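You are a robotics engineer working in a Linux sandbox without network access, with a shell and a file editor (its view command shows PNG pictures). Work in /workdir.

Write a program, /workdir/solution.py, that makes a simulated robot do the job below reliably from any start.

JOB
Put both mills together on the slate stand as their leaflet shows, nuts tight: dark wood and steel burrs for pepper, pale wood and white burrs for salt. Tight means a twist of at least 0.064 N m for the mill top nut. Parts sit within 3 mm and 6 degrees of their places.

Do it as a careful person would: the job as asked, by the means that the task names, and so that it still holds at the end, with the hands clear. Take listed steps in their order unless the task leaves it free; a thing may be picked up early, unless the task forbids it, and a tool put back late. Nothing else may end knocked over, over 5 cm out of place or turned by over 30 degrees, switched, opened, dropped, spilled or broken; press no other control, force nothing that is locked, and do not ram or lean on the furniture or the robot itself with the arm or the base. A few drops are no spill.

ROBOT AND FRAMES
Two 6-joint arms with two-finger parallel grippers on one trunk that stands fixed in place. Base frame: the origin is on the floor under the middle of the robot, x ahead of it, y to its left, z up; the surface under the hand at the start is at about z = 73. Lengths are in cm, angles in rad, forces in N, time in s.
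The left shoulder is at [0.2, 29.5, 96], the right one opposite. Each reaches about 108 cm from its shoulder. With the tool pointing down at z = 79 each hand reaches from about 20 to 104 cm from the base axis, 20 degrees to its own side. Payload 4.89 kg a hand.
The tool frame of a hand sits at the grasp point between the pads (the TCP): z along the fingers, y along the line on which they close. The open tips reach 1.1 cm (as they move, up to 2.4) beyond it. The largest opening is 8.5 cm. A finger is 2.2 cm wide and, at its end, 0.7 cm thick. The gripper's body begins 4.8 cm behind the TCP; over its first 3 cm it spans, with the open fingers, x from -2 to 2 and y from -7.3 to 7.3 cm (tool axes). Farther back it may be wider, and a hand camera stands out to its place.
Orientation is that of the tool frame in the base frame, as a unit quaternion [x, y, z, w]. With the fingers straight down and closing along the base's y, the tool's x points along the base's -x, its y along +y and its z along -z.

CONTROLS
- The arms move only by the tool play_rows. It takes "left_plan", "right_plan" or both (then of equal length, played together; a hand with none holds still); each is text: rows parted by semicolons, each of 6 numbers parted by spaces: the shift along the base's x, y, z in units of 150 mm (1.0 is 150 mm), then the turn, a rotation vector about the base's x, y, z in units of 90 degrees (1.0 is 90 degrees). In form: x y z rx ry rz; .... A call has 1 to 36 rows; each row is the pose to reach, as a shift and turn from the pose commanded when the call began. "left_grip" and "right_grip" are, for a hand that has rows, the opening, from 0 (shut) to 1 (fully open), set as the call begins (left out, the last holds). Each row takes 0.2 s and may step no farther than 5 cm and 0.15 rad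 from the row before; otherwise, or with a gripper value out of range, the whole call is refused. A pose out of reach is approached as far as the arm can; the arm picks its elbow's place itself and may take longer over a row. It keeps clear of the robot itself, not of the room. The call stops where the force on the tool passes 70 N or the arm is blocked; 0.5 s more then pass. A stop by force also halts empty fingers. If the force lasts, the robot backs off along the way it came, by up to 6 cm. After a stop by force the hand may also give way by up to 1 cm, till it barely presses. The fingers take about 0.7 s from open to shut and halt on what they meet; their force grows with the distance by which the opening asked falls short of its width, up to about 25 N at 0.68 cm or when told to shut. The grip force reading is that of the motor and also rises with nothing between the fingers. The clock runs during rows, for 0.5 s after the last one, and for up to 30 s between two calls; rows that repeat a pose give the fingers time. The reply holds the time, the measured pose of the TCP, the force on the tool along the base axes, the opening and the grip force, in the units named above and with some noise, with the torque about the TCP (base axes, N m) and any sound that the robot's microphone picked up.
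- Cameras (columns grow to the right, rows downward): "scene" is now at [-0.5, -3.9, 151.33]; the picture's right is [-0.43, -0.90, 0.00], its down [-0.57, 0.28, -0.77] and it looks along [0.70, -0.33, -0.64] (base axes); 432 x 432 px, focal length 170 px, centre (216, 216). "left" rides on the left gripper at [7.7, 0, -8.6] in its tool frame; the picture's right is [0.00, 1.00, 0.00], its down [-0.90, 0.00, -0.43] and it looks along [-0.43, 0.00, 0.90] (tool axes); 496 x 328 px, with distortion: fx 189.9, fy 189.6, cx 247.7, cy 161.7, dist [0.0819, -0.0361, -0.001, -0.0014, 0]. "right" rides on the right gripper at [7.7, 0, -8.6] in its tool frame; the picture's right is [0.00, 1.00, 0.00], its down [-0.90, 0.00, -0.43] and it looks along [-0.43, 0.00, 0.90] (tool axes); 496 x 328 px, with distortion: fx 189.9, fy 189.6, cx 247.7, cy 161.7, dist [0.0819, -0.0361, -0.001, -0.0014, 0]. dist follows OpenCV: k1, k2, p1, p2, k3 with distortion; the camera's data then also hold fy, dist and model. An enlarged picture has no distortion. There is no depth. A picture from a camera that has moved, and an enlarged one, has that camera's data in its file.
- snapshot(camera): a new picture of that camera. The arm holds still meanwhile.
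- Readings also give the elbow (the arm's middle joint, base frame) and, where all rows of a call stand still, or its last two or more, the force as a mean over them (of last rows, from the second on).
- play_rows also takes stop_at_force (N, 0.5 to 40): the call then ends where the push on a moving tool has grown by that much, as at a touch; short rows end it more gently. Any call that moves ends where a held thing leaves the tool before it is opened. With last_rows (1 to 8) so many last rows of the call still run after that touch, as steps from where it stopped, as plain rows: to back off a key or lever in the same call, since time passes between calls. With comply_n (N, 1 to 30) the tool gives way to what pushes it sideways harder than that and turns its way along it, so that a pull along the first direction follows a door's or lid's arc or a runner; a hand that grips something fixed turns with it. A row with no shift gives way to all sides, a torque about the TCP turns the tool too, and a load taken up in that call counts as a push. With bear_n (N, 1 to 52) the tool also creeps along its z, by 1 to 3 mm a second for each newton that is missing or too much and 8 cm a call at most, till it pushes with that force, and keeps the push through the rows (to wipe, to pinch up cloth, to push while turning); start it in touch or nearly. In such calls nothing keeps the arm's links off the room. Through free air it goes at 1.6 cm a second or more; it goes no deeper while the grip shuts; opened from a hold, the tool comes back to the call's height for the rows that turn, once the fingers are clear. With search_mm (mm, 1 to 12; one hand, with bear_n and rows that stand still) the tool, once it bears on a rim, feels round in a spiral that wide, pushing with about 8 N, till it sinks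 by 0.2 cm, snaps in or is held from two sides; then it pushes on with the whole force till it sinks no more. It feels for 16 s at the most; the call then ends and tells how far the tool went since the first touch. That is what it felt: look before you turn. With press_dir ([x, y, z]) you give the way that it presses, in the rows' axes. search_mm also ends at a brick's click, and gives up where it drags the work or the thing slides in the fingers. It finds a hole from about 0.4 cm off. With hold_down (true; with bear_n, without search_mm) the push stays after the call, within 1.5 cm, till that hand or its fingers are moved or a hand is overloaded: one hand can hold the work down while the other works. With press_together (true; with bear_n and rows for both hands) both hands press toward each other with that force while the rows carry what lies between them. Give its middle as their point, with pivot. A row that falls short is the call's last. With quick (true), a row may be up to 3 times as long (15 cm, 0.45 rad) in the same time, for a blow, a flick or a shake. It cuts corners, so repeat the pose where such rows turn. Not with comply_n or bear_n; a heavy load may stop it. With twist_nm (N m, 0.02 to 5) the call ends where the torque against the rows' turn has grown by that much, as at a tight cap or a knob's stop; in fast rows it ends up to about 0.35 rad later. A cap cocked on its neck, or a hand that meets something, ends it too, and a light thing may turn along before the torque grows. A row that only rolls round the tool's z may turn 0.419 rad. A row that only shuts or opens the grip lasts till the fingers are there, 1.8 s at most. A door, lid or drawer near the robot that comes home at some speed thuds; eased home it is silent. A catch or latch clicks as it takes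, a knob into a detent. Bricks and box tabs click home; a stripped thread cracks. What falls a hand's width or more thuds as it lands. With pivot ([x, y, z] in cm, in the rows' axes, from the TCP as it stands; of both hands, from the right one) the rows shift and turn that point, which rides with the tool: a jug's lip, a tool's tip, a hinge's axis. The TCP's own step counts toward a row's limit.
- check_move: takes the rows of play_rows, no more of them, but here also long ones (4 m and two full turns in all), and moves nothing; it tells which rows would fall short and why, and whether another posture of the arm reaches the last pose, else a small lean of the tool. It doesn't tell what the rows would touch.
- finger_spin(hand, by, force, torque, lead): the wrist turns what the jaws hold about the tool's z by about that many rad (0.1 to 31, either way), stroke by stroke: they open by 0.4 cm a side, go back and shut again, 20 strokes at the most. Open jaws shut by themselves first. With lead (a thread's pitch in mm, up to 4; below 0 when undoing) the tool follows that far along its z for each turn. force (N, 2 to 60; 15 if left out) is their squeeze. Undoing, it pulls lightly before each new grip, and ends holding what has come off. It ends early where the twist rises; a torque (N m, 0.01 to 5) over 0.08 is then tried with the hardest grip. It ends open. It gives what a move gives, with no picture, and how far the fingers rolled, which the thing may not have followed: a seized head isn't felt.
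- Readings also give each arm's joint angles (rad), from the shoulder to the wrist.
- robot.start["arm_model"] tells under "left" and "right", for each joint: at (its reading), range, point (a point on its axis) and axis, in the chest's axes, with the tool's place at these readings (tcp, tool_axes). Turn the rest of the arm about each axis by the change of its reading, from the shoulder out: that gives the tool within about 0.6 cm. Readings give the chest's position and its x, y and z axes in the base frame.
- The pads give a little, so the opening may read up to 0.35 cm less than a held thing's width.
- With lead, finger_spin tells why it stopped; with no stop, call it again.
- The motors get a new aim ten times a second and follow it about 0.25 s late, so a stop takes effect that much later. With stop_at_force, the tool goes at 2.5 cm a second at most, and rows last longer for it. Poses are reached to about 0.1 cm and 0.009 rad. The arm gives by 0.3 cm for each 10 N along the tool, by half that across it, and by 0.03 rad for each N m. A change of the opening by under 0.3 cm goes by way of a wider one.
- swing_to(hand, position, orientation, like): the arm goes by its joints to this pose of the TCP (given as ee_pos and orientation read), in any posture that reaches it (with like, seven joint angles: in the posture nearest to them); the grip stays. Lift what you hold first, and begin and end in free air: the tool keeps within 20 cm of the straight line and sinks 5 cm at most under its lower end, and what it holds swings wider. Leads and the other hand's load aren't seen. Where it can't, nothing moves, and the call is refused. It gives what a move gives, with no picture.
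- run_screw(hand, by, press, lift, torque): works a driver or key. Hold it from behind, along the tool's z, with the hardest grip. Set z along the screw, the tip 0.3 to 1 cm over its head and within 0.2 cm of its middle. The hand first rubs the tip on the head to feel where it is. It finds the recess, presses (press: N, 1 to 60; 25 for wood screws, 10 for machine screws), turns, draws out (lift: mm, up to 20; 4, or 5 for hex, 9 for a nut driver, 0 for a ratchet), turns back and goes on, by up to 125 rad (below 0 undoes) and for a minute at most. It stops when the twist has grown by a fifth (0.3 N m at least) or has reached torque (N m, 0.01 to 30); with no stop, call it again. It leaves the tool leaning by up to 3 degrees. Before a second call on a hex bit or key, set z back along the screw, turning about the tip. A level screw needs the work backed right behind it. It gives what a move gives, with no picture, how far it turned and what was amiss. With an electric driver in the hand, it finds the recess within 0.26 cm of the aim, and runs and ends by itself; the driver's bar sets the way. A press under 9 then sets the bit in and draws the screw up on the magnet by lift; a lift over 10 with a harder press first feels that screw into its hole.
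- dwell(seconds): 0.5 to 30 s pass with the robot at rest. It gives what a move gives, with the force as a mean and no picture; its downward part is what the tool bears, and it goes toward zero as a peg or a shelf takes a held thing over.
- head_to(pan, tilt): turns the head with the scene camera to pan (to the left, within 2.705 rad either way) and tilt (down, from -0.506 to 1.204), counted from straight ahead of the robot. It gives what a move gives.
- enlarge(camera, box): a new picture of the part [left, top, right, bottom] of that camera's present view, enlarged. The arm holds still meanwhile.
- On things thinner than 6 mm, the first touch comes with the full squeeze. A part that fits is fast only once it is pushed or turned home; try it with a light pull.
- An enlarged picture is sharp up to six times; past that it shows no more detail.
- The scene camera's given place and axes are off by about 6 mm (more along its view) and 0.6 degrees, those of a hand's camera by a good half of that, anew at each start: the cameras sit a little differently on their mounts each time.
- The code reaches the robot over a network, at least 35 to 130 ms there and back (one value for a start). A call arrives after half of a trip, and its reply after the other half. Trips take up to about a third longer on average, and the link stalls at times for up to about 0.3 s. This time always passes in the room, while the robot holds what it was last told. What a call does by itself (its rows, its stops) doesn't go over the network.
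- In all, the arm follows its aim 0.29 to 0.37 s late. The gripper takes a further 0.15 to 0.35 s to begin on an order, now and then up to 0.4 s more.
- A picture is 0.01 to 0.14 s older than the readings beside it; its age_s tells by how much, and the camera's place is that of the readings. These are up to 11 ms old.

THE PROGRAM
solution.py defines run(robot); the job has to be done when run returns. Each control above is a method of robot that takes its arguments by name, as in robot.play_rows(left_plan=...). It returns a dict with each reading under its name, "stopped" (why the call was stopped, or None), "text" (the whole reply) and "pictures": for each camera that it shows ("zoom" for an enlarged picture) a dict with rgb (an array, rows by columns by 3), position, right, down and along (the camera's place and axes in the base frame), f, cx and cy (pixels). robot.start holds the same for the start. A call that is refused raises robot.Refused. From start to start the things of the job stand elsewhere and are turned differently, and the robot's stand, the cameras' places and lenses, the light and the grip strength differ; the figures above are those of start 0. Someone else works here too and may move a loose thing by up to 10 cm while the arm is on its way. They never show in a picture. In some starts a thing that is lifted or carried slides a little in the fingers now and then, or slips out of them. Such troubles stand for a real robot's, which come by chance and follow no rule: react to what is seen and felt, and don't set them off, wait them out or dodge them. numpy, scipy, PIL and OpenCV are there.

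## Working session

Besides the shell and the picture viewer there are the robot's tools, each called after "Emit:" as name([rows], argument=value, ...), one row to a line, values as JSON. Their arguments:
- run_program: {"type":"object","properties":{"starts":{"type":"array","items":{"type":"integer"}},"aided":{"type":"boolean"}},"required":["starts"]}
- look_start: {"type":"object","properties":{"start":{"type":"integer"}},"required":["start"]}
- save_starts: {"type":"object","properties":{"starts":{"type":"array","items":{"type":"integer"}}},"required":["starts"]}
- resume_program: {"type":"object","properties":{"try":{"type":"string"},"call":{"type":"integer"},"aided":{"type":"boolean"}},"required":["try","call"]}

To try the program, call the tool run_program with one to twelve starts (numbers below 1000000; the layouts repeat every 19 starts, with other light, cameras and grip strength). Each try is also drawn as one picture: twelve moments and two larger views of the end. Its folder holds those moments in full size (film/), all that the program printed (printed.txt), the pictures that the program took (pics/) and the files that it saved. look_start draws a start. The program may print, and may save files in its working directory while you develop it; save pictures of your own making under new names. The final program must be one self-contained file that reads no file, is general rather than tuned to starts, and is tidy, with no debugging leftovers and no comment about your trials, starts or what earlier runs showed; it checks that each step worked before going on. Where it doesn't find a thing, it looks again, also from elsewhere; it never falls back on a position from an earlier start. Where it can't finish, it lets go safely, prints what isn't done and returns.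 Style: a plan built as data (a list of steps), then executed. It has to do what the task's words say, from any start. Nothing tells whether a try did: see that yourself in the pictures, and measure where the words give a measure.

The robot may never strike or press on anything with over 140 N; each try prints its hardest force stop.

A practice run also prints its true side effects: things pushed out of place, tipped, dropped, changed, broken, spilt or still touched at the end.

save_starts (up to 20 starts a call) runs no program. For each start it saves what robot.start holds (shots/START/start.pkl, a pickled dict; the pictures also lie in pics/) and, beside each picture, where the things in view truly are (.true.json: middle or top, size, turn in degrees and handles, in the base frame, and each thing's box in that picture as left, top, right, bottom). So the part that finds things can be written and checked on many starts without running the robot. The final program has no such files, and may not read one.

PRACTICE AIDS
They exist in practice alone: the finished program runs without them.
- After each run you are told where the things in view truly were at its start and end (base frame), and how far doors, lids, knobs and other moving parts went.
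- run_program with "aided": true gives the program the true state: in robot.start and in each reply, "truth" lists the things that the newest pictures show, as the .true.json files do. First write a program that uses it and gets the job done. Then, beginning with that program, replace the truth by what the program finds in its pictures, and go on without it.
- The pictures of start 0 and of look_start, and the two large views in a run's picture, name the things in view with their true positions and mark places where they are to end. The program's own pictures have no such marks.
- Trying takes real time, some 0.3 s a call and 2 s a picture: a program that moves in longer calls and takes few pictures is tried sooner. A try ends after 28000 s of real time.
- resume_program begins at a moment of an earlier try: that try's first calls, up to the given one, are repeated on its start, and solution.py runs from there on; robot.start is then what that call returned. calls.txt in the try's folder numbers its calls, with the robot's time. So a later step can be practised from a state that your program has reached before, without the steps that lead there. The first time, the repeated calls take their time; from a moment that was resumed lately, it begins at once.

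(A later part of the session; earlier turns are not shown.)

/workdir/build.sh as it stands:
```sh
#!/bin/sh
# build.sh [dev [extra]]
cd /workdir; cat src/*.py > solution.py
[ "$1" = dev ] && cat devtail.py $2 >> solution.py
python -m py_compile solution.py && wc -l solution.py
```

Emit:
run_program(starts=[38,39,40,41,42,43,45,46,47,48,49,54], aided=true)

```text
start 38: the program ran to its end; ended at 1502 s after 691 calls; force stops 0; side effects: none; picture: runs/015_start38/film.png
truly, at the start (base frame, cm): slate mill stand middle [66.5, -23.3, 74.6], turned -96.0 degrees; foot ring middle [60.2, -4.5, 73.8], turned -52.0 degrees; steel burr shaft middle [78.4, -11.5, 80.3], turned -85.0 degrees; steel burr ring middle [62.4, 4.5, 73.6], turned -76.0 degrees; burr spring middle [55.8, 13.3, 73.6], turned 3.0 degrees; pepper mill body middle [52.5, 3.9, 76.8], turned 72.0 degrees; top bearing middle [69.6, -7.7, 73.8], turned 70.0 degrees; pepper mill head middle [76.5, 7.4, 74.7], turned -17.0 degrees; foot ring middle [41.5, -46.5, 73.8], turned 132.0 degrees; ceramic burr shaft middle [78.1, -31.7, 80.3], turned -90.0 degrees; ceramic burr ring middle [56.3, -20.7, 73.6], turned -128.0 degrees; burr spring middle [51.7, -56.2, 74.1], turned -77.0 degrees; salt mill body middle [82.7, -47.6, 76.8], turned 177.0 degrees; top bearing middle [55.9, -49.3, 73.8], turned 117.0 degrees; salt mill head middle [60.9, -40.5, 74.7], turned -41.0 degrees; mill top nut middle [49.4, -23.1, 73.8], turned 92.0 degrees
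truly, at the end (base frame, cm): slate mill stand middle [66.5, -23.3, 74.6], turned -96.0 degrees; foot ring middle [60.6, -18.0, 75.2], turned -64.0 degrees; steel burr shaft middle [78.4, -11.5, 80.3], turned -85.0 degrees; steel burr ring middle [62.4, 4.5, 73.6], turned -76.0 degrees; burr spring middle [55.8, 13.3, 73.6], turned 3.0 degrees; pepper mill body middle [52.5, 3.9, 76.8], turned 72.0 degrees; top bearing middle [69.6, -7.7, 73.8], turned 70.0 degrees; pepper mill head middle [76.5, 7.4, 74.7], turned -17.0 degrees; foot ring middle [41.5, -46.5, 73.8], turned 132.0 degrees; ceramic burr shaft middle [78.1, -31.7, 80.3], turned -90.0 degrees; ceramic burr ring middle [56.3, -20.7, 73.6], turned -128.0 degrees; burr spring middle [51.7, -56.2, 74.1], turned -77.0 degrees; salt mill body middle [82.7, -47.6, 76.8], turned 177.0 degrees; top bearing middle [55.9, -49.3, 73.8], turned 117.0 degrees; salt mill head middle [60.9, -40.5, 74.7], turned -41.0 degrees; mill top nut middle [49.4, -23.1, 73.8], turned 92.0 degrees
foot ring FAIL 688; foot ring FAIL 697

start 39: the program ran to its end; ended at 1645 s after 671 calls; force stops 0; side effects: none; picture: runs/015_start39/film.png
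truly, at the start (base frame, cm): slate mill stand middle [65.9, -22.9, 74.6], turned -93.0 degrees; foot ring middle [50.3, -17.6, 73.8], turned 127.0 degrees; steel burr ring middle [61.8, -7.8, 73.6], turned 1.0 degrees; burr spring middle [47.3, -12.3, 74.1], turned 171.0 degrees; pepper mill body middle [60.1, 0.6, 76.8], turned 76.0 degrees; top bearing middle [68.0, -3.1, 73.8], turned 16.0 degrees; pepper mill head middle [49.5, 13.3, 74.7], turned -104.0 degrees; foot ring middle [47.4, -35.6, 73.8], turned 89.0 degrees; ceramic burr shaft middle [76.7, -28.7, 80.3], turned -90.0 degrees; ceramic burr ring middle [70.4, -36.9, 73.6], turned -173.0 degrees; burr spring middle [73.5, -30.2, 74.1], turned 150.0 degrees; salt mill body middle [41.8, -47.4, 76.8], turned 19.0 degrees; top bearing middle [55.6, -26.7, 73.8], turned -159.0 degrees; salt mill head middle [71.5, -47.3, 74.7], turned 21.0 degrees; mill top nut middle [46.2, -7.2, 73.8], turned 59.0 degrees; mill top nut middle [65.0, -36.0, 73.8], turned -148.0 degrees
truly, at the end (base frame, cm): slate mill stand middle [65.9, -22.9, 74.6], turned -93.0 degrees; foot ring middle [65.7, -27.4, 76.2], turned 87.0 degrees; steel burr ring middle [66.1, -18.3, 77.1], turned 33.0 degrees; burr spring middle [66.0, -18.3, 78.8], turned 85.0 degrees; pepper mill body middle [66.1, -18.3, 80.8], turned 86.0 degrees; top bearing middle [68.0, -3.1, 73.8], turned 16.0 degrees; pepper mill head middle [66.1, -18.2, 86.3], turned -101.0 degrees; foot ring middle [66.1, -18.3, 76.2], turned 95.0 degrees; ceramic burr shaft middle [77.4, -28.5, 75.1], turned -89.0 degrees; ceramic burr ring middle [70.4, -36.9, 73.6], turned -173.0 degrees; burr spring middle [73.5, -30.2, 74.1], turned 150.0 degrees; salt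 mill body middle [41.8, -47.4, 76.8], turned 19.0 degrees; top bearing middle [66.1, -18.2, 84.6], turned -158.0 degrees; salt mill head middle [71.5, -47.3, 74.7], turned 21.0 degrees; mill top nut middle [56.4, -12.8, 74.0], turned -6.0 degrees; mill top nut middle [66.1, -18.3, 88.8], turned -94.0 degrees
spring ok 117; dark body ok 116; top nut ok 324; white burr shaft FAIL 659

start 40: the program ran to its end; ended at 1737 s after 720 calls; force stops 0; side effects: none; picture: runs/015_start40/film.png
truly, at the start (base frame, cm): slate mill stand middle [70.8, -25.5, 74.6], turned -96.0 degrees; foot ring middle [59.9, -21.9, 73.8], turned -176.0 degrees; steel burr shaft middle [81.7, -22.3, 80.3], turned -90.0 degrees; steel burr ring middle [66.7, -5.9, 73.6], turned 51.0 degrees; burr spring middle [77.5, 4.4, 74.1], turned 151.0 degrees; pepper mill body middle [50.7, 0.6, 76.8], turned 40.0 degrees; top bearing middle [78.7, -5.3, 73.8], turned 32.0 degrees; pepper mill head middle [46.4, -9.7, 74.7], turned 54.0 degrees; foot ring middle [47.3, -23.3, 73.8], turned -11.0 degrees; ceramic burr shaft middle [81.7, -33.7, 80.3], turned -90.0 degrees; ceramic burr ring middle [70.9, -49.6, 73.6], turned -67.0 degrees; burr spring middle [80.5, -53.5, 74.1], turned 158.0 degrees; salt mill body middle [49.4, -49.2, 76.8], turned 121.0 degrees; top bearing middle [57.6, -44.9, 73.8], turned 34.0 degrees; salt mill head middle [87.1, -59.2, 74.7], turned -163.0 degrees; mill top nut middle [48.9, -15.9, 73.8], turned -9.0 degrees
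truly, at the end (base frame, cm): slate mill stand middle [70.8, -25.5, 74.6], turned -96.0 degrees; foot ring middle [70.3, -30.1, 76.2], turned -159.0 degrees; steel burr shaft middle [78.0, -23.4, 76.5], turned 109.0 degrees; steel burr ring middle [66.7, -5.9, 73.6], turned 51.0 degrees; pepper mill body middle [50.7, 0.6, 76.8], turned 40.0 degrees; top bearing middle [76.2, -12.0, 73.8], turned 33.0 degrees; pepper mill head middle [46.4, -9.7, 74.7], turned 54.0 degrees; foot ring middle [71.4, -21.0, 76.2], turned -7.0 degrees; ceramic burr shaft middle [70.3, -30.1, 82.2], turned -96.0 degrees; ceramic burr ring middle [70.3, -30.2, 77.1], turned -63.0 degrees; burr spring middle [80.5, -53.5, 74.1], turned 158.0 degrees; salt mill body middle [70.3, -30.2, 80.8], turned -8.0 degrees; top bearing middle [70.3, -30.1, 84.6], turned 35.0 degrees; salt mill head middle [87.1, -59.2, 74.7], turned -163.0 degrees; mill top nut middle [48.9, -15.9, 73.8], turned -9.0 degrees; mill top nut middle [53.7, -30.1, 73.8], turned -22.0 degrees
steel burr shaft FAIL 723; foot ring ok 203; white burr ring ok 187; spring ok 141; pale body ok 133; top bearing ok 143

start 41: the program ran to its end; ended at 1675 s after 717 calls; force stops 0; side effects: none; picture: runs/015_start41/film.png
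truly, at the start (base frame, cm): slate mill stand middle [68.1, -32.3, 74.6], turned -86.0 degrees; foot ring middle [46.5, -41.8, 73.8], turned 29.0 degrees; steel burr shaft middle [81.7, -27.3, 80.3], turned -90.0 degrees; steel burr ring middle [51.9, -9.4, 73.6], turned 0.0 degrees; burr spring middle [63.9, -4.9, 74.1], turned -83.0 degrees; pepper mill body middle [80.3, -4.8, 76.8], turned -148.0 degrees; top bearing middle [60.9, -17.3, 73.8], turned -20.0 degrees; pepper mill head middle [50.7, -30.1, 74.7], turned -35.0 degrees; foot ring middle [57.1, -40.1, 73.8], turned -133.0 degrees; ceramic burr shaft middle [78.7, -38.5, 80.3], turned -94.0 degrees; ceramic burr ring middle [44.9, -57.7, 73.6], turned -124.0 degrees; burr spring middle [77.4, -29.1, 74.1], turned 38.0 degrees; salt mill body middle [66.8, -59.0, 76.8], turned 62.0 degrees; top bearing middle [62.2, -51.2, 73.8], turned 159.0 degrees; salt mill head middle [75.8, -59.0, 74.7], turned 67.0 degrees; mill top nut middle [69.8, -10.9, 73.8], turned -28.0 degrees
truly, at the end (base frame, cm): slate mill stand middle [68.1, -32.3, 74.6], turned -86.0 degrees; foot ring middle [68.5, -36.9, 76.2], turned 33.0 degrees; steel burr shaft middle [65.7, -21.9, 75.8], turned -36.0 degrees; steel burr ring middle [51.9, -9.4, 73.6], turned 0.0 degrees; burr spring middle [63.9, -4.9, 74.1], turned -83.0 degrees; pepper mill body middle [80.3, -4.8, 76.8], turned -148.0 degrees; top bearing middle [60.9, -17.3, 73.8], turned -20.0 degrees; pepper mill head middle [50.7, -30.1, 74.7], turned -35.0 degrees; foot ring middle [67.9, -27.7, 76.2], turned -128.0 degrees; ceramic burr shaft middle [78.8, -37.6, 75.3], turned -81.0 degrees; ceramic burr ring middle [44.9, -57.7, 73.6], turned -124.0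 degrees; burr spring middle [77.4, -29.1, 74.1], turned 38.0 degrees; salt mill body middle [66.8, -59.0, 76.8], turned 62.0 degrees; top bearing middle [62.2, -51.2, 73.8], turned 159.0 degrees; salt mill head middle [75.8, -59.0, 74.7], turned 67.0 degrees; mill top nut middle [69.8, -10.9, 73.8], turned -28.0 degrees
steel burr shaft FAIL 680; foot ring ok 181; white burr shaft FAIL 674

start 42: the program ran to its end; ended at 1666 s after 701 calls; force stops 0; side effects: none; picture: runs/015_start42/film.png
truly, at the start (base frame, cm): slate mill stand middle [72.8, -24.0, 74.6], turned -92.0 degrees; foot ring middle [62.7, -10.3, 73.8], turned 95.0 degrees; steel burr ring middle [62.2, -35.4, 73.6], turned 117.0 degrees; burr spring middle [56.7, -2.8, 74.1], turned -167.0 degrees; pepper mill body middle [65.1, -2.5, 76.8], turned 158.0 degrees; top bearing middle [72.5, -10.3, 73.8], turned 29.0 degrees; pepper mill head middle [61.0, -23.2, 74.7], turned 175.0 degrees; foot ring middle [70.0, -42.3, 73.8], turned -66.0 degrees; ceramic burr shaft middle [86.4, -27.9, 80.3], turned -88.0 degrees; ceramic burr ring middle [48.1, -35.8, 73.6], turned -162.0 degrees; salt mill body middle [52.4, -54.8, 76.8], turned -56.0 degrees; top bearing middle [75.1, -58.9, 73.8], turned 149.0 degrees; salt mill head middle [98.5, -48.0, 74.7], turned 57.0 degrees; mill top nut middle [55.3, -25.2, 73.8], turned 21.0 degrees; mill top nut middle [80.4, -34.9, 73.8], turned -91.0 degrees
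truly, at the end (base frame, cm): slate mill stand middle [72.8, -24.0, 74.6], turned -92.0 degrees; foot ring middle [72.7, -28.7, 76.2], turned 136.0 degrees; steel burr ring middle [73.0, -19.4, 77.1], turned 173.0 degrees; burr spring middle [56.7, -2.8, 74.1], turned -167.0 degrees; pepper mill body middle [73.0, -19.5, 80.8], turned 162.0 degrees; top bearing middle [73.0, -19.4, 84.6], turned -7.0 degrees; pepper mill head middle [73.0, -19.4, 86.3], turned 179.0 degrees; foot ring middle [73.0, -19.4, 76.2], turned -61.0 degrees; ceramic burr shaft middle [72.6, -28.6, 82.2], turned 178.0 degrees; ceramic burr ring middle [48.1, -35.8, 73.6], turned -162.0 degrees; salt mill body middle [52.4, -54.8, 76.8], turned -56.0 degrees; top bearing middle [75.1, -58.9, 73.8], turned 149.0 degrees; salt mill head middle [98.5, -48.0, 74.7], turned 57.0 degrees; mill top nut middle [73.0, -19.4, 88.8], turned 35.0 degrees; mill top nut middle [80.4, -34.9, 73.8], turned -91.0 degrees
steel burr shaft ok 205; steel burr ring ok 174; spring ok 62; top bearing ok 58; dark head ok 57; top nut ok 275; foot ring ok 120; white burr shaft ok 501

start 43: the program ran to its end; ended at 1858 s after 746 calls; force stops 0; side effects: none; picture: runs/015_start43/film.png
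truly, at the start (base frame, cm): slate mill stand middle [56.9, -21.1, 74.6], turned -91.0 degrees; foot ring middle [49.2, 4.8, 73.8], turned -145.0 degrees; steel burr shaft middle [71.1, -17.8, 80.3], turned -82.0 degrees; steel burr ring middle [59.2, -0.2, 73.6], turned 63.0 degrees; burr spring middle [66.4, -31.0, 74.1], turned 17.0 degrees; pepper mill body middle [72.8, 4.6, 76.8], turned 43.0 degrees; top bearing middle [42.1, -18.6, 73.8], turned -5.0 degrees; pepper mill head middle [38.4, 2.1, 74.7], turned -56.0 degrees; foot ring middle [61.5, -50.2, 73.8], turned 155.0 degrees; ceramic burr shaft middle [70.9, -27.6, 80.3], turned -88.0 degrees; ceramic burr ring middle [63.1, -39.9, 73.6], turned -10.0 degrees; burr spring middle [76.1, -15.5, 74.1], turned 74.0 degrees; salt mill body middle [37.0, -47.2, 76.8], turned -18.0 degrees; top bearing middle [54.7, -45.9, 73.8], turned -9.0 degrees; salt mill head middle [31.6, -25.6, 74.7], turned 118.0 degrees; mill top nut middle [40.0, -24.4, 73.8], turned -48.0 degrees
truly, at the end (base frame, cm): slate mill stand middle [56.9, -21.1, 74.6], turned -91.0 degrees; foot ring middle [57.0, -16.6, 76.2], turned -141.0 degrees; steel burr shaft middle [57.0, -16.5, 82.2], turned -99.0 degrees; steel burr ring middle [57.0, -16.5, 77.1], turned 175.0 degrees; burr spring middle [57.0, -16.6, 78.8], turned -4.0 degrees; pepper mill body middle [57.0, -16.5, 80.8], turned 28.0 degrees; top bearing middle [57.0, -16.6, 84.6], turned -4.0 degrees; pepper mill head middle [57.0, -16.6, 86.3], turned -53.0 degrees; foot ring middle [56.9, -25.8, 76.2], turned -124.0 degrees; ceramic burr shaft middle [56.9, -25.7, 82.2], turned 89.0 degrees; ceramic burr ring middle [63.1, -39.9, 73.6], turned -10.0 degrees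; burr spring middle [71.9, -15.8, 75.7], turned 71.0 degrees; salt mill body middle [37.0, -47.2, 76.8], turned -18.0 degrees; top bearing middle [54.7, -45.9, 73.8], turned -9.0 degrees; salt mill head middle [31.6, -25.6, 74.7], turned 118.0 degrees; mill top nut middle [57.0, -16.5, 88.8], turned -31.0 degrees
steel burr ring ok 186; spring ok 206; dark body ok 130; top bearing ok 126; top nut ok 304; white burr shaft ok 583

start 45: the program ran to its end; ended at 1565 s after 742 calls; force stops 0; side effects: none; picture: runs/015_start45/film.png
truly, at the start (base frame, cm): slate mill stand middle [56.4, -25.7, 74.6], turned -90.0 degrees; foot ring middle [42.9, -19.9, 73.8], turned 74.0 degrees; steel burr shaft middle [65.1, -27.3, 80.3], turned -94.0 degrees; steel burr ring middle [64.1, -41.0, 73.6], turned 41.0 degrees; burr spring middle [48.6, -24.3, 74.1], turned 148.0 degrees; pepper mill body middle [56.5, -10.8, 76.8], turned -121.0 degrees; top bearing middle [47.3, -29.5, 73.8], turned -85.0 degrees; pepper mill head middle [47.5, -2.0, 74.7], turned 82.0 degrees; foot ring middle [48.7, -52.7, 73.8], turned -71.0 degrees; ceramic burr shaft middle [73.2, -38.2, 80.3], turned -89.0 degrees; ceramic burr ring middle [40.6, -60.2, 73.6], turned 158.0 degrees; burr spring middle [56.4, -46.4, 74.1], turned 88.0 degrees; salt mill body middle [66.3, -57.4, 76.8], turned 7.0 degrees; top bearing middle [36.2, -30.1, 73.8], turned 62.0 degrees; salt mill head middle [49.0, -44.5, 74.7], turned 119.0 degrees; mill top nut middle [69.7, -9.8, 73.8], turned 64.0 degrees
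truly, at the end (base frame, cm): slate mill stand middle [56.4, -25.7, 74.6], turned -90.0 degrees; foot ring middle [56.4, -21.1, 76.2], turned 80.0 degrees; steel burr shaft middle [56.4, -21.1, 82.2], turned -91.0 degrees; steel burr ring middle [56.4, -21.1, 77.1], turned 43.0 degrees; burr spring middle [56.5, -21.1, 78.8], turned 134.0 degrees; pepper mill body middle [56.4, -21.1, 80.8], turned -116.0 degrees; top bearing middle [56.4, -21.1, 84.6], turned -80.0 degrees; pepper mill head middle [76.8, 9.2, 74.7], turned -164.0 degrees; foot ring middle [48.7, -43.2, 75.5], turned -51.0 degrees; ceramic burr shaft middle [73.2, -38.2, 80.3], turned -89.0 degrees; ceramic burr ring middle [40.6, -60.2, 73.6], turned 158.0 degrees; burr spring middle [53.0, -42.5, 73.6], turned 178.0 degrees; salt mill body middle [66.3, -57.4, 76.8], turned 7.0 degrees; top bearing middle [36.2, -30.1, 73.8], turned 62.0 degrees; salt mill head middle [47.6, -45.7, 74.7], turned 125.0 degrees; mill top nut middle [69.7, -9.8, 73.8], turned 64.0 degrees
spring ok 134; dark head FAIL 681; foot ring FAIL 383

start 46: the program ran to its end; ended at 1731 s after 764 calls; force stops 0; side effects: none; picture: runs/015_start46/film.png
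truly, at the start (base frame, cm): slate mill stand middle [64.5, -28.0, 74.6], turned -90.0 degrees; foot ring middle [57.5, 13.2, 73.8], turned 175.0 degrees; steel burr shaft middle [75.6, -23.2, 80.3], turned -86.0 degrees; steel burr ring middle [84.3, 5.4, 73.6], turned 6.0 degrees; burr spring middle [72.7, -36.4, 74.1], turned 6.0 degrees; pepper mill body middle [40.5, -26.8, 76.8], turned 160.0 degrees; top bearing middle [65.9, -6.7, 73.8], turned 114.0 degrees; pepper mill head middle [67.0, 11.2, 74.7], turned 150.0 degrees; foot ring middle [56.8, -10.0, 73.8], turned -138.0 degrees; ceramic burr shaft middle [76.7, -33.7, 80.3], turned -90.0 degrees; ceramic burr ring middle [68.4, -13.3, 73.6], turned 73.0 degrees; burr spring middle [61.6, -45.1, 74.1], turned -147.0 degrees; salt mill body middle [47.5, -48.8, 76.8], turned 73.0 degrees; top bearing middle [48.8, -32.2, 73.8], turned -6.0 degrees; salt mill head middle [48.7, -40.6, 74.7], turned 56.0 degrees; mill top nut middle [52.0, 0.7, 73.8], turned 171.0 degrees
truly, at the end (base frame, cm): slate mill stand middle [64.5, -28.0, 74.6], turned -90.0 degrees; foot ring middle [64.4, -23.4, 76.2], turned 180.0 degrees; steel burr shaft middle [68.9, -18.9, 75.9], turned -97.0 degrees; steel burr ring middle [84.3, 5.4, 73.6], turned 6.0 degrees; burr spring middle [72.7, -36.4, 74.1], turned 6.0 degrees; pepper mill body middle [40.5, -26.8, 76.8], turned 160.0 degrees; top bearing middle [65.9, -6.7, 73.8], turned 114.0 degrees; pepper mill head middle [67.0, 11.2, 74.7], turned 150.0 degrees; foot ring middle [64.5, -32.6, 76.2], turned 128.0 degrees; ceramic burr shaft middle [64.5, -32.6, 82.2], turned -179.0 degrees; ceramic burr ring middle [64.5, -32.6, 77.1], turned 76.0 degrees; burr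 spring middle [61.6, -45.1, 74.1], turned -147.0 degrees; salt mill body middle [47.5, -48.8, 76.8], turned 73.0 degrees; top bearing middle [48.8, -32.2, 73.8], turned -6.0 degrees; salt mill head middle [48.7, -40.6, 74.7], turned 56.0 degrees; mill top nut middle [52.0, 0.7, 73.8], turned 171.0 degrees
foot ring ok 159; steel burr shaft FAIL 674; white burr shaft ok 676

start 47: the program ran to its end; ended at 1627 s after 644 calls; force stops 0; side effects: none; picture: runs/015_start47/film.png
truly, at the start (base frame, cm): slate mill stand middle [52.6, -31.0, 74.6], turned 3.0 degrees; foot ring middle [58.1, -14.2, 73.8], turned -121.0 degrees; steel burr shaft middle [74.9, -33.1, 80.3], turned -88.0 degrees; steel burr ring middle [68.1, -44.9, 73.6], turned -81.0 degrees; burr spring middle [62.9, -8.1, 74.1], turned 36.0 degrees; pepper mill body middle [75.7, -16.9, 76.8], turned -180.0 degrees; top bearing middle [69.9, -11.3, 73.8], turned 73.0 degrees; pepper mill head middle [38.2, -28.1, 74.7], turned 63.0 degrees; foot ring middle [54.1, -50.1, 73.8], turned 172.0 degrees; ceramic burr shaft middle [76.0, -45.1, 80.3], turned -89.0 degrees; ceramic burr ring middle [67.0, -35.1, 73.6], turned 113.0 degrees; burr spring middle [68.7, -52.4, 74.1], turned -18.0 degrees; salt mill body middle [55.1, -66.6, 76.8], turned 151.0 degrees; top bearing middle [68.9, -59.6, 73.8], turned -113.0 degrees; salt mill head middle [82.6, -66.0, 74.7], turned 75.0 degrees; mill top nut middle [67.3, -1.7, 73.8], turned 127.0 degrees
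truly, at the end (base frame, cm): slate mill stand middle [52.6, -31.0, 74.6], turned 3.0 degrees; foot ring middle [57.2, -30.8, 76.2], turned -57.0 degrees; steel burr shaft middle [48.0, -31.2, 82.2], turned -94.0 degrees; steel burr ring middle [47.9, -31.2, 77.1], turned -96.0 degrees; burr spring middle [67.0, -12.4, 73.6], turned 136.0 degrees; pepper mill body middle [47.9, -31.1, 80.8], turned -175.0 degrees; top bearing middle [70.3, -11.3, 73.8], turned 75.0 degrees; pepper mill head middle [48.0, -31.1, 86.3], turned 53.0 degrees; foot ring middle [47.9, -31.2, 76.2], turned -179.0 degrees; ceramic burr shaft middle [62.6, -28.8, 73.7], turned 102.0 degrees; ceramic burr ring middle [67.0, -35.1, 73.6], turned 113.0 degrees; burr spring middle [48.1, -31.2, 78.8], turned -4.0 degrees; salt mill body middle [55.1, -66.6, 76.8], turned 151.0 degrees; top bearing middle [48.0, -31.1, 84.6], turned -101.0 degrees; salt mill head middle [82.6, -66.0, 74.7], turned 75.0 degrees; mill top nut middle [48.9, -23.0, 73.8], turned -86.0 degrees
foot ring ok 147; spring ok 204; dark head ok 46; top nut ok 286; white burr shaft FAIL 576

start 48: the program ran to its end; ended at 1616 s after 687 calls; force stops 0; side effects: none; picture: runs/015_start48/film.png
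truly, at the start (base frame, cm): slate mill stand middle [60.8, -28.7, 74.6], turned -83.0 degrees; foot ring middle [45.3, -22.3, 73.8], turned -106.0 degrees; steel burr shaft middle [70.7, -23.6, 80.3], turned -92.0 degrees; steel burr ring middle [35.5, -20.0, 73.6], turned 148.0 degrees; burr spring middle [47.1, -28.0, 74.1], turned 126.0 degrees; pepper mill body middle [70.4, -6.5, 76.8], turned 18.0 degrees; top bearing middle [71.7, 9.5, 73.8], turned 128.0 degrees; pepper mill head middle [49.2, -3.3, 74.7], turned -108.0 degrees; foot ring middle [44.1, -44.5, 73.8], turned -102.0 degrees; ceramic burr shaft middle [71.2, -34.6, 80.3], turned -94.0 degrees; ceramic burr ring middle [59.8, -14.1, 73.6], turned 11.0 degrees; burr spring middle [72.0, -49.8, 74.1], turned -58.0 degrees; salt mill body middle [69.0, -57.2, 76.8], turned 1.0 degrees; top bearing middle [66.9, -51.2, 73.8], turned 16.0 degrees; salt mill head middle [35.9, -27.7, 74.7], turned -124.0 degrees; mill top nut middle [58.3, -6.7, 73.8], turned -83.0 degrees
truly, at the end (base frame, cm): slate mill stand middle [60.8, -28.7, 74.6], turned -83.0 degrees; foot ring middle [60.2, -24.1, 76.2], turned -96.0 degrees; steel burr shaft middle [59.8, -15.8, 75.6], turned -43.0 degrees; steel burr ring middle [35.5, -20.0, 73.6], turned 148.0 degrees; burr spring middle [47.1, -28.0, 74.1], turned 126.0 degrees; pepper mill body middle [70.4, -6.5, 76.8], turned 18.0 degrees; top bearing middle [71.7, 9.5, 73.8], turned 128.0 degrees; pepper mill head middle [49.2, -3.3, 74.7], turned -108.0 degrees; foot ring middle [61.4, -33.4, 76.2], turned -96.0 degrees; ceramic burr shaft middle [72.5, -32.7, 76.2], turned -104.0 degrees; ceramic burr ring middle [59.7, -13.9, 73.6], turned 11.0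 degrees; burr spring middle [72.0, -49.8, 74.1], turned -58.0 degrees; salt mill body middle [69.0, -57.2, 76.8], turned 1.0 degrees; top bearing middle [66.9, -51.2, 73.8], turned 16.0 degrees; salt mill head middle [35.9, -27.7, 74.7], turned -124.0 degrees; mill top nut middle [58.3, -6.7, 73.8], turned -83.0 degrees
white burr shaft FAIL 720; steel burr shaft FAIL 685

start 49: the program ran to its end; ended at 1659 s after 736 calls; force stops 0; side effects: none; picture: runs/015_start49/film.png
truly, at the start (base frame, cm): slate mill stand middle [47.1, -24.6, 74.6], turned 4.0 degrees; foot ring middle [61.3, -10.9, 73.8], turned -22.0 degrees; steel burr shaft middle [71.7, -22.3, 80.3], turned -90.0 degrees; steel burr ring middle [66.9, -3.7, 73.6], turned 7.0 degrees; burr spring middle [63.2, -42.7, 74.1], turned -103.0 degrees; pepper mill body middle [62.3, 6.2, 76.8], turned -13.0 degrees; top bearing middle [42.9, -1.6, 73.8], turned 74.0 degrees; pepper mill head middle [45.0, -10.3, 74.7], turned -81.0 degrees; foot ring middle [48.3, -41.3, 73.8], turned -102.0 degrees; ceramic burr shaft middle [71.7, -33.7, 80.3], turned -90.0 degrees; ceramic burr ring middle [64.8, -19.1, 73.6], turned -17.0 degrees; burr spring middle [48.2, -55.5, 74.1], turned 7.0 degrees; salt mill body middle [68.5, -59.0, 76.8], turned 119.0 degrees; top bearing middle [57.5, -37.7, 73.8], turned -122.0 degrees; salt mill head middle [38.4, -45.2, 74.7], turned 81.0 degrees; mill top nut middle [78.4, -1.2, 73.8], turned -156.0 degrees
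truly, at the end (base frame, cm): slate mill stand middle [47.1, -24.6, 74.6], turned 4.0 degrees; foot ring middle [51.7, -24.4, 76.2], turned -18.0 degrees; steel burr shaft middle [42.5, -24.9, 82.2], turned 87.0 degrees; steel burr ring middle [66.9, -3.7, 73.6], turned 7.0 degrees; burr spring middle [51.7, -24.4, 78.8], turned -142.0 degrees; pepper mill body middle [62.3, 6.2, 76.8], turned -13.0 degrees; top bearing middle [51.7, -24.4, 84.6], turned 86.0 degrees; pepper mill head middle [45.0, -10.3, 74.7], turned -81.0 degrees; foot ring middle [42.4, -24.9, 76.2], turned -37.0 degrees; ceramic burr shaft middle [51.7, -24.4, 82.2], turned -86.0 degrees; ceramic burr ring middle [51.7, -24.4, 77.1], turned -11.0 degrees; burr spring middle [48.2, -55.5, 74.1], turned 7.0 degrees; salt mill body middle [51.7, -24.4, 80.8], turned 162.0 degrees; top bearing middle [57.1, -37.9, 73.8], turned -131.0 degrees; salt mill head middle [47.2, 3.8, 74.7], turned -152.0 degrees; mill top nut middle [78.4, -1.2, 73.8], turned -156.0 degrees
foot ring ok 146; spring ok 140; pale body ok 134; pale head FAIL 667; foot ring ok 161

start 54: the program ran to its end; ended at 2392 s after 1110 calls; force stops 0; side effects: none; picture: runs/015_start54/film.png
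truly, at the start (base frame, cm): slate mill stand middle [61.6, -36.2, 74.6], turned -94.0 degrees; foot ring middle [54.9, -12.7, 73.8], turned -138.0 degrees; steel burr shaft middle [70.6, -26.0, 80.3], turned -90.0 degrees; steel burr ring middle [68.4, -4.6, 73.6], turned -74.0 degrees; burr spring middle [59.6, -51.0, 74.1], turned 137.0 degrees; pepper mill body middle [77.2, -7.7, 76.8], turned -120.0 degrees; top bearing middle [59.5, 7.7, 73.8], turned 161.0 degrees; pepper mill head middle [33.7, -11.3, 74.7], turned 70.0 degrees; foot ring middle [48.1, -22.6, 73.8], turned 77.0 degrees; ceramic burr shaft middle [71.6, -40.8, 80.3], turned -94.0 degrees; ceramic burr ring middle [50.0, -36.9, 73.6], turned 162.0 degrees; burr spring middle [67.4, -58.1, 74.1], turned 1.0 degrees; salt mill body middle [45.2, -46.8, 76.8], turned -137.0 degrees; top bearing middle [62.6, -56.2, 73.8], turned 150.0 degrees; salt mill head middle [36.5, -57.5, 74.7], turned 2.0 degrees; mill top nut middle [34.3, -20.9, 73.8], turned 83.0 degrees
truly, at the end (base frame, cm): slate mill stand middle [61.6, -36.2, 74.6], turned -94.0 degrees; foot ring middle [61.2, -40.7, 76.2], turned -133.0 degrees; steel burr shaft middle [70.1, -33.5, 75.3], turned 162.0 degrees; steel burr ring middle [68.4, -4.6, 73.6], turned -74.0 degrees; burr spring middle [61.2, -40.7, 78.8], turned 163.0 degrees; pepper mill body middle [77.2, -7.7, 76.8], turned -120.0 degrees; top bearing middle [61.5, 3.4, 73.8], turned 88.0 degrees; pepper mill head middle [33.7, -11.3, 74.7], turned 70.0 degrees; foot ring middle [61.9, -31.6, 76.2], turned 151.0 degrees; ceramic burr shaft middle [61.2, -40.7, 82.2], turned -101.0 degrees; ceramic burr ring middle [61.2, -40.7, 77.1], turned 175.0 degrees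; burr spring middle [67.4, -58.1, 74.1], turned 1.0 degrees; salt mill body middle [61.2, -40.7, 80.8], turned -127.0 degrees; top bearing middle [61.1, -40.6, 84.6], turned 157.0 degrees; salt mill head middle [61.1, -40.6, 86.3], turned 8.0 degrees; mill top nut middle [34.3, -20.9, 73.8], turned 83.0 degrees
white burr ring ok 125; pale body ok 129; top bearing ok 130; pale head ok 112; top nut ok 212; foot ring ok 594; steel burr shaft FAIL 828
```

```bash
cd /workdir
cat > show.sh <<'E'
#!/bin/sh
# show.sh run pattern : the log from the DROP of that part up to its RESULT, briefly
awk -v p="$2" '/DROP/ && $0~p {on=1} on{print} on&&/RESULT/{on=0; print "-----"}' runs/$1/log.txt | grep -vE "play_rows \{'right_grip|let_go|_accept  \(\) |dbg slide|  fit  |find  |photograph_|sighted <(thing|None).*-> \[|SOUND" | grep -vE "sighted .* 0.60 -> \[" | sed -E 's/ +/ /g; s/stopped in row ([0-9]+) \(right hand\): /STOP\1 /; s/the force on the tool changed.*//; s/cpu[0-9]+//' | cut -c1-${3:-200}
E
chmod +x show.sh; ./show.sh 015_start38 foot | head -70
```

```text
[78 t134] DROP foot ring pose[ 63.59 -17.91 89.01][-0. -0.]
[81 t142] PRINT Trying again: the foot ring slipped out of the fingers.
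[92 t162] search (, , ) 0.80
[92 t162] _search (<foot ring [ 65.05 -23.9 87.47] z1.00>) upright (, , ) -> ((0.38, foot ring, [52.61 -1.71 73. ], )) 
[92 t162] _accept (<foot ring [ 65.05 -23.9 87.47] z1.00>) () -> () 
[92 t162] _search (<foot ring [ 65.05 -23.9 87.47] z1.00>) lying (, , ) -> list12 
[92 t162] _accept (<foot ring [ 65.05 -23.9 87.47] z1.00>) () -> () 
[92 t162] _search (<foot ring [ 65.05 -23.9 87.47] z1.00>) on top (, , ) -> list12 
[92 t162] _accept (<foot ring [ 65.05 -23.9 87.47] z1.00>) () -> () 
[139 t196] search list36 0.90
[139 t196] _search (<foot ring [ 65.05 -23.9 87.47] z1.00>) upright list36 -> () 
[139 t196] _accept (<foot ring [ 65.05 -23.9 87.47] z1.00>) () -> () 
[139 t196] _search (<foot ring [ 65.05 -23.9 87.47] z1.00>) lying list36 -> list12 
[139 t196] _accept (<foot ring [ 65.05 -23.9 87.47] z1.00>) () -> () 
[139 t196] _search (<foot ring [ 65.05 -23.9 87.47] z1.00>) on top list36 -> list12 
[139 t196] _accept (<foot ring [ 65.05 -23.9 87.47] z1.00>) ((1.17, foot ring, [ 41.29 -45.86 74.55], )) -> ((<foot ring [ 41.29 -45.86 75.33] z1.00>, 1.17)) 
[139 t196] examine <foot ring [ 41.29 -45.86 75.33] z1.00>
[145 t228] inspect <foot ring [ 41.29 -45.86 75.33] z1.00> (, ) -> <foot ring [ 41.31 -45.97 74.45] z1.00> 
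[145 t228] _accept (<foot ring [ 41.31 -45.97 74.45] z1.00>) () -> () 
[145 t228] choose foot ring [ 66.01 -27.78 75.4 ]
[145 t228] PRINT Trying again: the fingers cannot get at the foot ring.
[159 t254] search (, , ) 0.80
[159 t254] _search (<foot ring [ 41.47 -46.34 73.78] z1.00>, <foot ring [ 41.31 -45.97 74.45] z1.00>) upright (, , ) -> ((2.29, foot ring, [ 41.51 -46.45 73. ], )) 
[159 t254] _accept (<foot ring [ 41.47 -46.34 73.78] z1.00>, <foot ring [ 41.31 -45.97 74.45] z1.00>) ((2.29, foot ring, [ 41.51 -46.45 73. ], )) -> ((<foot ring [ 41.51 -46.45 73.78] z1.00>, 2.29)) 
[159 t254] examine <foot ring [ 41.51 -46.45 73.78] z1.00>
[168 t275] inspect <foot ring [ 41.51 -46.45 73.78] z1.00> (, ) -> <foot ring [ 41.53 -46.45 73.78] z1.00> 
[168 t275] _accept (<foot ring [ 41.53 -46.45 73.78] z1.00>, <foot ring [ 41.31 -45.97 74.45] z1.00>) () -> () 
[168 t275] _search (<foot ring [ 41.31 -45.97 74.45] z1.00>) lying (, , ) -> list12 
[168 t275] _accept (<foot ring [ 41.31 -45.97 74.45] z1.00>) list5 -> ((<foot ring [ 43.92 -21.59 75.5 ] z0.00>, 1.43)) 
[168 t275] examine <foot ring [ 43.92 -21.59 75.5 ] z0.00>
[176 t296] inspect <foot ring [ 43.92 -21.59 75.5 ] z0.00> (, ) -> <foot ring [ 43.92 -21.59 75.5 ] z0.00> 
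[176 t296] _accept (<foot ring [ 43.92 -21.59 75.5 ] z0.00>) ((1.19, foot ring, [ 66.42 -54.82 75.5 ], ), (0.81, foot ring, [ 43.55 -19.38 75.5 ], )) -> ((<foot ring [ 66.38 -55.59 75.5 ] z0.00>, 1.19
[176 t296] examine <foot ring [ 66.38 -55.59 75.5 ] z0.00>
[180 t308] inspect <foot ring [ 66.38 -55.59 75.5 ] z0.00> (, ) -> <foot ring [ 66.38 -55.59 75.5 ] z0.00> 
[180 t308] _accept (<foot ring [ 66.38 -55.59 75.5 ] z0.00>) ((0.81, foot ring, [ 43.55 -19.38 75.5 ], )) -> ((<foot ring [ 44.32 -19.49 75.5 ] z0.00>, 0.81)) 
[180 t308] examine <foot ring [ 44.32 -19.49 75.5 ] z0.00>
[185 t322] inspect <foot ring [ 44.32 -19.49 75.5 ] z0.00> (, ) -> <foot ring [ 44.32 -19.49 75.5 ] z0.00> 
[185 t322] _accept (<foot ring [ 44.32 -19.49 75.5 ] z0.00>) () -> () 
[185 t322] _search (<foot ring [ 44.32 -19.49 75.5 ] z0.00>) on top (, , ) -> list12 
[185 t322] _accept (<foot ring [ 44.32 -19.49 75.5 ] z0.00>) ((1.02, foot ring, [ 41.53 -46.45 76.1 ], ), (0.83, foot ring, [ 41.53 -46.45 74.55], )) -> ((<foot ring [ 41.53 -46.45 75.32] z-1.00>, 1.0
[185 t322] examine <foot ring [ 41.53 -46.45 75.32] z-1.00>
[191 t337] inspect <foot ring [ 41.53 -46.45 75.32] z-1.00> (, ) -> <foot ring [ 41.51 -46.37 74.36] z-1.00> 
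[191 t337] _accept (<foot ring [ 41.51 -46.37 74.36] z-1.00>) () -> () 
[191 t337] choose foot ring [ 66.01 -27.78 75.4 ]
[191 t337] PRINT Trying again: the fingers cannot get at the foot ring.
[205 t368] search (, , ) 0.80
[205 t368] _search (<foot ring [ 41.53 -46.45 73.78] z1.00>, <foot ring [ 41.51 -46.37 74.36] z-1.00>) upright (, , ) -> ((2.24, foot ring, [ 41.51 -46.41 73. ], )) 
[205 t368] _accept (<foot ring [ 41.53 -46.45 73.78] z1.00>, <foot ring [ 41.51 -46.37 74.36] z-1.00>) ((2.24, foot ring, [ 41.51 -46.41 73. ], )) -> ((<foot ring [ 41.51 -46.41 73.78] z1.00>, 2.24)) 
[205 t368] examine <foot ring [ 41.51 -46.41 73.78] z1.00>
[211 t381] inspect <foot ring [ 41.51 -46.41 73.78] z1.00> (, ) -> <foot ring [ 41.55 -46.45 73.78] z1.00> 
[211 t381] _accept (<foot ring [ 41.55 -46.45 73.78] z1.00>, <foot ring [ 41.51 -46.37 74.36] z-1.00>) () -> () 
[211 t381] _search (<foot ring [ 41.51 -46.37 74.36] z-1.00>) lying (, , ) -> list12 
[211 t381] _accept (<foot ring [ 41.51 -46.37 74.36] z-1.00>) list6 -> ((<foot ring [ 43.92 -21.52 75.5 ] z0.00>, 1.48)) 
[211 t381] examine <foot ring [ 43.92 -21.52 75.5 ] z0.00>
[217 t396] inspect <foot ring [ 43.92 -21.52 75.5 ] z0.00> (, ) -> <foot ring [ 43.92 -21.52 75.5 ] z0.00> 
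[217 t396] _accept (<foot ring [ 43.92 -21.52 75.5 ] z0.00>) ((1.36, foot ring, [ 65.28 -45.28 75.5 ], ), (1.36, foot ring, [ 68.09 -46.02 75.5 ], ), (0.83, foot ring, [ 68.07 -43.89 75.5 ], )) -> ((<
[217 t396] examine <foot ring [ 65.47 -44.52 75.5 ] z0.00>
[223 t411] inspect <foot ring [ 65.47 -44.52 75.5 ] z0.00> (, ) -> <foot ring [ 65.47 -44.52 75.5 ] z0.00> 
[223 t411] _accept (<foot ring [ 65.47 -44.52 75.5 ] z0.00>) ((1.36, foot ring, [ 68.09 -46.02 75.5 ], ), (0.83, foot ring, [ 68.07 -43.89 75.5 ], )) -> ((<foot ring [ 68.29 -45.27 75.5 ] z0.00>, 1.36
[223 t411] examine <foot ring [ 68.29 -45.27 75.5 ] z0.00>
[227 t419] inspect <foot ring [ 68.29 -45.27 75.5 ] z0.00> (, ) -> <foot ring [ 68.29 -45.27 75.5 ] z0.00> 
[227 t419] _accept (<foot ring [ 68.29 -45.27 75.5 ] z0.00>) () -> () 
[227 t419] _search (<foot ring [ 68.29 -45.27 75.5 ] z0.00>) on top (, , ) -> list12 
[227 t419] _accept (<foot ring [ 68.29 -45.27 75.5 ] z0.00>) ((1.01, foot ring, [ 41.51 -46.41 76.1 ], ), (0.85, foot ring, [ 40.84 -46.83 74.55], ), (0.82, foot ring, [ 63.18 -42.4 78.9 ], )) -> ((<f
[227 t419] examine <foot ring [ 41.51 -46.41 75.32] z-1.00>
[233 t433] inspect <foot ring [ 41.51 -46.41 75.32] z-1.00> (, ) -> <foot ring [ 41.41 -46.37 74.39] z-0.95> 
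[233 t433] _accept (<foot ring [ 41.41 -46.37 74.39] z-0.95>) ((0.82, foot ring, [ 63.18 -42.4 78.9 ], )) -> () 
[233 t433] choose foot ring [ 66.01 -27.78 75.4 ]
[233 t433] PRINT Trying again: the fingers cannot get at the foot ring.
[247 t460] search (, , ) 0.80
```

```bash
cd /workdir && ./show.sh 015_start45 "head" | head -50; ./show.sh 015_start45 "foot" | head -40
```

```text
[251 t513] DROP dark head pose[48.03 -3.18 82.89][ 0. -24.]
[255 t522] PRINT Trying again: the dark head slipped out of the fingers.
[267 t544] search (, , ) 0.80
[267 t544] _search (<dark head [51.16 -8.73 82.01] z0.92>) upright (, , ) -> ((1.38, dark head, [58.31 -0.14 73. ], ), (0.29, dark head, [27.82 5.37 73. ], ), (0.15, dark head, [ 69.45 -10.34 73. ], )
[267 t544] _accept (<dark head [51.16 -8.73 82.01] z0.92>) ((1.38, dark head, [58.31 -0.14 73. ], )) -> ((<dark head [58.31 -0.14 74.7 ] z1.00>, 1.38)) 
[267 t544] examine <dark head [58.31 -0.14 74.7 ] z1.00>
[272 t555] inspect <dark head [58.31 -0.14 74.7 ] z1.00> (, ) -> <dark head [58.33 -0.12 74.7 ] z-1.00> 
[272 t555] _accept (<dark head [58.33 -0.12 74.7 ] z-1.00>) () -> () 
[272 t555] choose dark head [ 56.4 -21.11 84.6 ]
[272 t555] choose -> (G[c2.9 <dark head [58.33 -0.12 74.7 ] z-1.00> pose[58.02 -0.12 75.47][ 0. -45.] pitch135], False) 
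[272 t555] take G[c2.9 <dark head [58.33 -0.12 74.7 ] z-1.00> pose[58.02 -0.12 75.47][ 0. -45.] pitch135]
[283 t588] set_down 
[289 t607] examine <dark head [61.91 2.01 75.44] z0.19>
[294 t619] inspect <dark head [61.91 2.01 75.44] z0.19> (, ) -> <dark head [61.91 2.01 75.44] z0.19> 
[303 t637] search (, , ) 0.80
[303 t637] _search (<dark head [61.91 2.01 75.44] z0.19>) upright (, , ) -> list5 
[303 t637] _accept (<dark head [61.91 2.01 75.44] z0.19>) ((1.28, dark head, [61.57 -1.34 73. ], )) -> ((<dark head [61.57 -1.34 74.7 ] z1.00>, 1.28)) 
[303 t637] examine <dark head [61.57 -1.34 74.7 ] z1.00>
[308 t648] inspect <dark head [61.57 -1.34 74.7 ] z1.00> (, ) -> <dark head [61.5 -1.24 74.7 ] z-1.00> 
[308 t648] _accept (<dark head [61.5 -1.24 74.7 ] z-1.00>) () -> () 
[308 t648] choose dark head [ 56.4 -21.11 84.6 ]
[308 t648] choose -> (G[c4.1 <dark head [61.5 -1.24 74.7 ] z-1.00> pose[61.22 0.35 75.35][100. 65.] pitch-115], False) 
[308 t648] take G[c4.1 <dark head [61.5 -1.24 74.7 ] z-1.00> pose[61.22 0.35 75.35][100. 65.] pitch-115]
[319 t684] set_down 
[324 t702] play_rows {'stop_at_force': 4} [62.59, 3.88, 76.94] w 4.73 gf 23.8 f [1.1, 0.8, 1.2] m [-0.01, -0.02, -0.03] STOP14 
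[326 t705] examine <dark head [63.93 3.99 75.44] z0.19>
[331 t716] inspect <dark head [63.93 3.99 75.44] z0.19> (, ) -> <dark head [63.93 3.99 75.44] z0.19> 
[339 t731] search (, , ) 0.80
[339 t731] _search (<dark head [63.93 3.99 75.44] z0.19>) upright (, , ) -> list5 
[339 t731] _accept (<dark head [63.93 3.99 75.44] z0.19>) ((1.41, dark head, [68.4 4.66 73. ], )) -> ((<dark head [68.4 4.66 74.7 ] z1.00>, 1.41)) 
[339 t731] examine <dark head [68.4 4.66 74.7 ] z1.00>
[343 t740] inspect <dark head [68.4 4.66 74.7 ] z1.00> (, ) -> <dark head [68.4 4.68 74.7 ] z-1.00> 
[343 t740] _accept (<dark head [68.4 4.68 74.7 ] z-1.00>) () -> () 
[343 t740] choose dark head [ 56.4 -21.11 84.6 ]
[343 t740] choose -> (G[c4.2 <dark head [68.4 4.68 74.7 ] z-1.00> pose[67.59 6.08 75.35][120. 65.] pitch-115], False) 
[343 t740] take G[c4.2 <dark head [68.4 4.68 74.7 ] z-1.00> pose[67.59 6.08 75.35][120. 65.] pitch-115]
[355 t776] set_down 
[362 t798] examine <dark head [63.98 7.99 75.44] z0.19>
[369 t812] inspect <dark head [63.98 7.99 75.44] z0.19> (, ) -> <dark head [63.98 7.99 75.44] z0.19> 
[378 t830] search (, , ) 0.80
[378 t830] _search (<dark head [63.98 7.99 75.44] z0.19>) upright (, , ) -> list6 
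[378 t830] _accept (<dark head [63.98 7.99 75.44] z0.19>) ((1.42, dark head, [68.51 7.96 73. ], )) -> ((<dark head [68.51 7.96 74.7 ] z1.00>, 1.42)) 
[378 t830] examine <dark head [68.51 7.96 74.7 ] z1.00>
[382 t839] inspect <dark head [68.51 7.96 74.7 ] z1.00> (, ) -> <dark head [68.46 8. 74.7 ] z-1.00> 
[382 t839] _accept (<dark head [68.46 8. 74.7 ] z-1.00>) () -> () 
[382 t839] choose dark head [ 56.4 -21.11 84.6 ]
[382 t839] choose -> (G[c4.1 <dark head [68.46 8. 74.7 ] z-1.00> pose[69.01 6.48 75.35][-70. 65.] pitch-115], False) 
[382 t839] take G[c4.1 <dark head [68.46 8. 74.7 ] z-1.00> pose[69.01 6.48 75.35][-70. 65.] pitch-115]
[398 t885] set_down 
[404 t904] examine <dark head [65.88 8.01 75.44] z0.19>
[519 t1208] DROP foot ring pose[ 52.39 -42.74 88.19][-30. 1.]
[523 t1217] PRINT Trying again: the foot ring slipped out of the fingers.
[536 t1241] search (, , ) 0.80
[536 t1241] sighted <spring [ 51.82 -42.52 73.57] z0.00> (, , ) 0.60 -> . 
[536 t1241] sighted <pale head [ 48.94 -44.58 74.7 ] z1.00> (, , ) 0.60 -> . 
[536 t1241] _search (<foot ring [ 53.73 -36.5 86.5 ] z0.99>, <pale head [ 48.94 -44.58 74.7 ] z1.00>) upright (, , ) -> list5 
[536 t1241] _accept (<foot ring [ 53.73 -36.5 86.5 ] z0.99>, <pale head [ 48.94 -44.58 74.7 ] z1.00>) ((0.99, pale head, [ 47.55 -45.7 73. ], )) -> ((<pale head [ 47.55 -45.7 74.7 ] z1.00>, 0.99)) 
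[536 t1241] examine <pale head [ 47.55 -45.7 74.7 ] z1.00>
[543 t1256] inspect <pale head [ 47.55 -45.7 74.7 ] z1.00> (, ) -> <pale head [ 47.57 -45.64 74.7 ] z1.00> 
[543 t1256] _accept (<foot ring [ 53.73 -36.5 86.5 ] z0.99>, <pale head [ 47.57 -45.64 74.7 ] z1.00>) () -> () 
[543 t1256] _search (<foot ring [ 53.73 -36.5 86.5 ] z0.99>) lying (, , ) -> list12 
[543 t1256] _accept (<foot ring [ 53.73 -36.5 86.5 ] z0.99>) () -> () 
[543 t1256] _search (<spring [ 51.82 -42.52 73.57] z0.00>) lying (, , ) -> list12 
[543 t1256] _accept (<spring [ 51.82 -42.52 73.57] z0.00>) list12 -> ((<spring [ 52.95 -42.63 73.57] z0.00>, 1.29)) 
[543 t1256] examine <spring [ 52.95 -42.63 73.57] z0.00>
[548 t1270] inspect <spring [ 52.95 -42.63 73.57] z0.00> (, ) -> <spring [ 52.93 -42.61 73.57] z0.00> 
[548 t1270] _accept (<spring [ 52.93 -42.61 73.57] z0.00>) list5 -> () 
[548 t1270] _search (<foot ring [ 53.73 -36.5 86.5 ] z0.99>) on top (, , ) -> list12 
[548 t1270] _accept (<foot ring [ 53.73 -36.5 86.5 ] z0.99>) ((0.91, foot ring, [ 60.19 -20.56 77.9 ], )) -> ((<foot ring [ 60.96 -20.51 77.9 ] z0.00>, 0.91)) 
[548 t1270] examine <foot ring [ 60.96 -20.51 77.9 ] z0.00>
[556 t1295] inspect <foot ring [ 60.96 -20.51 77.9 ] z0.00> (, ) -> <foot ring [ 60.96 -20.51 77.9 ] z0.00> 
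[556 t1295] _accept (<foot ring [ 60.96 -20.51 77.9 ] z0.00>) () -> () 
[603 t1327] search list36 0.90
[603 t1327] sighted <pale head [ 47.57 -45.64 74.7 ] z1.00> list36 0.60 -> . 
[603 t1327] _search (<foot ring [ 60.96 -20.51 77.9 ] z0.00>, <pale head [ 47.57 -45.64 74.7 ] z1.00>) upright list36 -> list5 
[603 t1327] _accept (<foot ring [ 60.96 -20.51 77.9 ] z0.00>, <pale head [ 47.57 -45.64 74.7 ] z1.00>) () -> () 
[603 t1327] _search (<foot ring [ 60.96 -20.51 77.9 ] z0.00>, <pale head [ 47.57 -45.64 74.7 ] z1.00>) lying list36 -> list24 
[603 t1327] _accept (<foot ring [ 60.96 -20.51 77.9 ] z0.00>, <pale head [ 47.57 -45.64 74.7 ] z1.00>) () -> () 
[603 t1327] _search (<foot ring [ 60.96 -20.51 77.9 ] z0.00>, <pale head [ 47.57 -45.64 74.7 ] z1.00>) on top list36 -> list24 
[603 t1327] _accept (<foot ring [ 60.96 -20.51 77.9 ] z0.00>, <pale head [ 47.57 -45.64 74.7 ] z1.00>) () -> () 
[650 t1392] search list36 0.80
[650 t1392] _search (<foot ring [ 60.96 -20.51 77.9 ] z0.00>, <pale head [ 47.57 -45.64 74.7 ] z1.00>) upright list36 -> list5 
[650 t1392] _accept (<foot ring [ 60.96 -20.51 77.9 ] z0.00>, <pale head [ 47.57 -45.64 74.7 ] z1.00>) ((0.98, pale head, [ 47.55 -45.66 73. ], )) -> ((<pale head [ 47.55 -45.66 74.7 ] z1.00>, 0.98)) 
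[650 t1392] examine <pale head [ 47.55 -45.66 74.7 ] z1.00>
[657 t1414] inspect <pale head [ 47.55 -45.66 74.7 ] z1.00> (, ) -> <pale head [ 47.57 -45.66 74.7 ] z1.00> 
[657 t1414] _accept (<foot ring [ 60.96 -20.51 77.9 ] z0.00>, <pale head [ 47.57 -45.66 74.7 ] z1.00>) () -> () 
[657 t1414] _search (<foot ring [ 60.96 -20.51 77.9 ] z0.00>) lying list36 -> list12 
[657 t1414] _accept (<foot ring [ 60.96 -20.51 77.9 ] z0.00>) ((0.82, foot ring, [ 57.51 -14.23 75.5 ], )) -> ((<foot ring [ 57.5 -15.01 75.5 ] z0.00>, 0.82)) 
[657 t1414] examine <foot ring [ 57.5 -15.01 75.5 ] z0.00>
[664 t1434] inspect <foot ring [ 57.5 -15.01 75.5 ] z0.00> (, ) -> <foot ring [ 57.5 -15.01 75.5 ] z0.00> 
```

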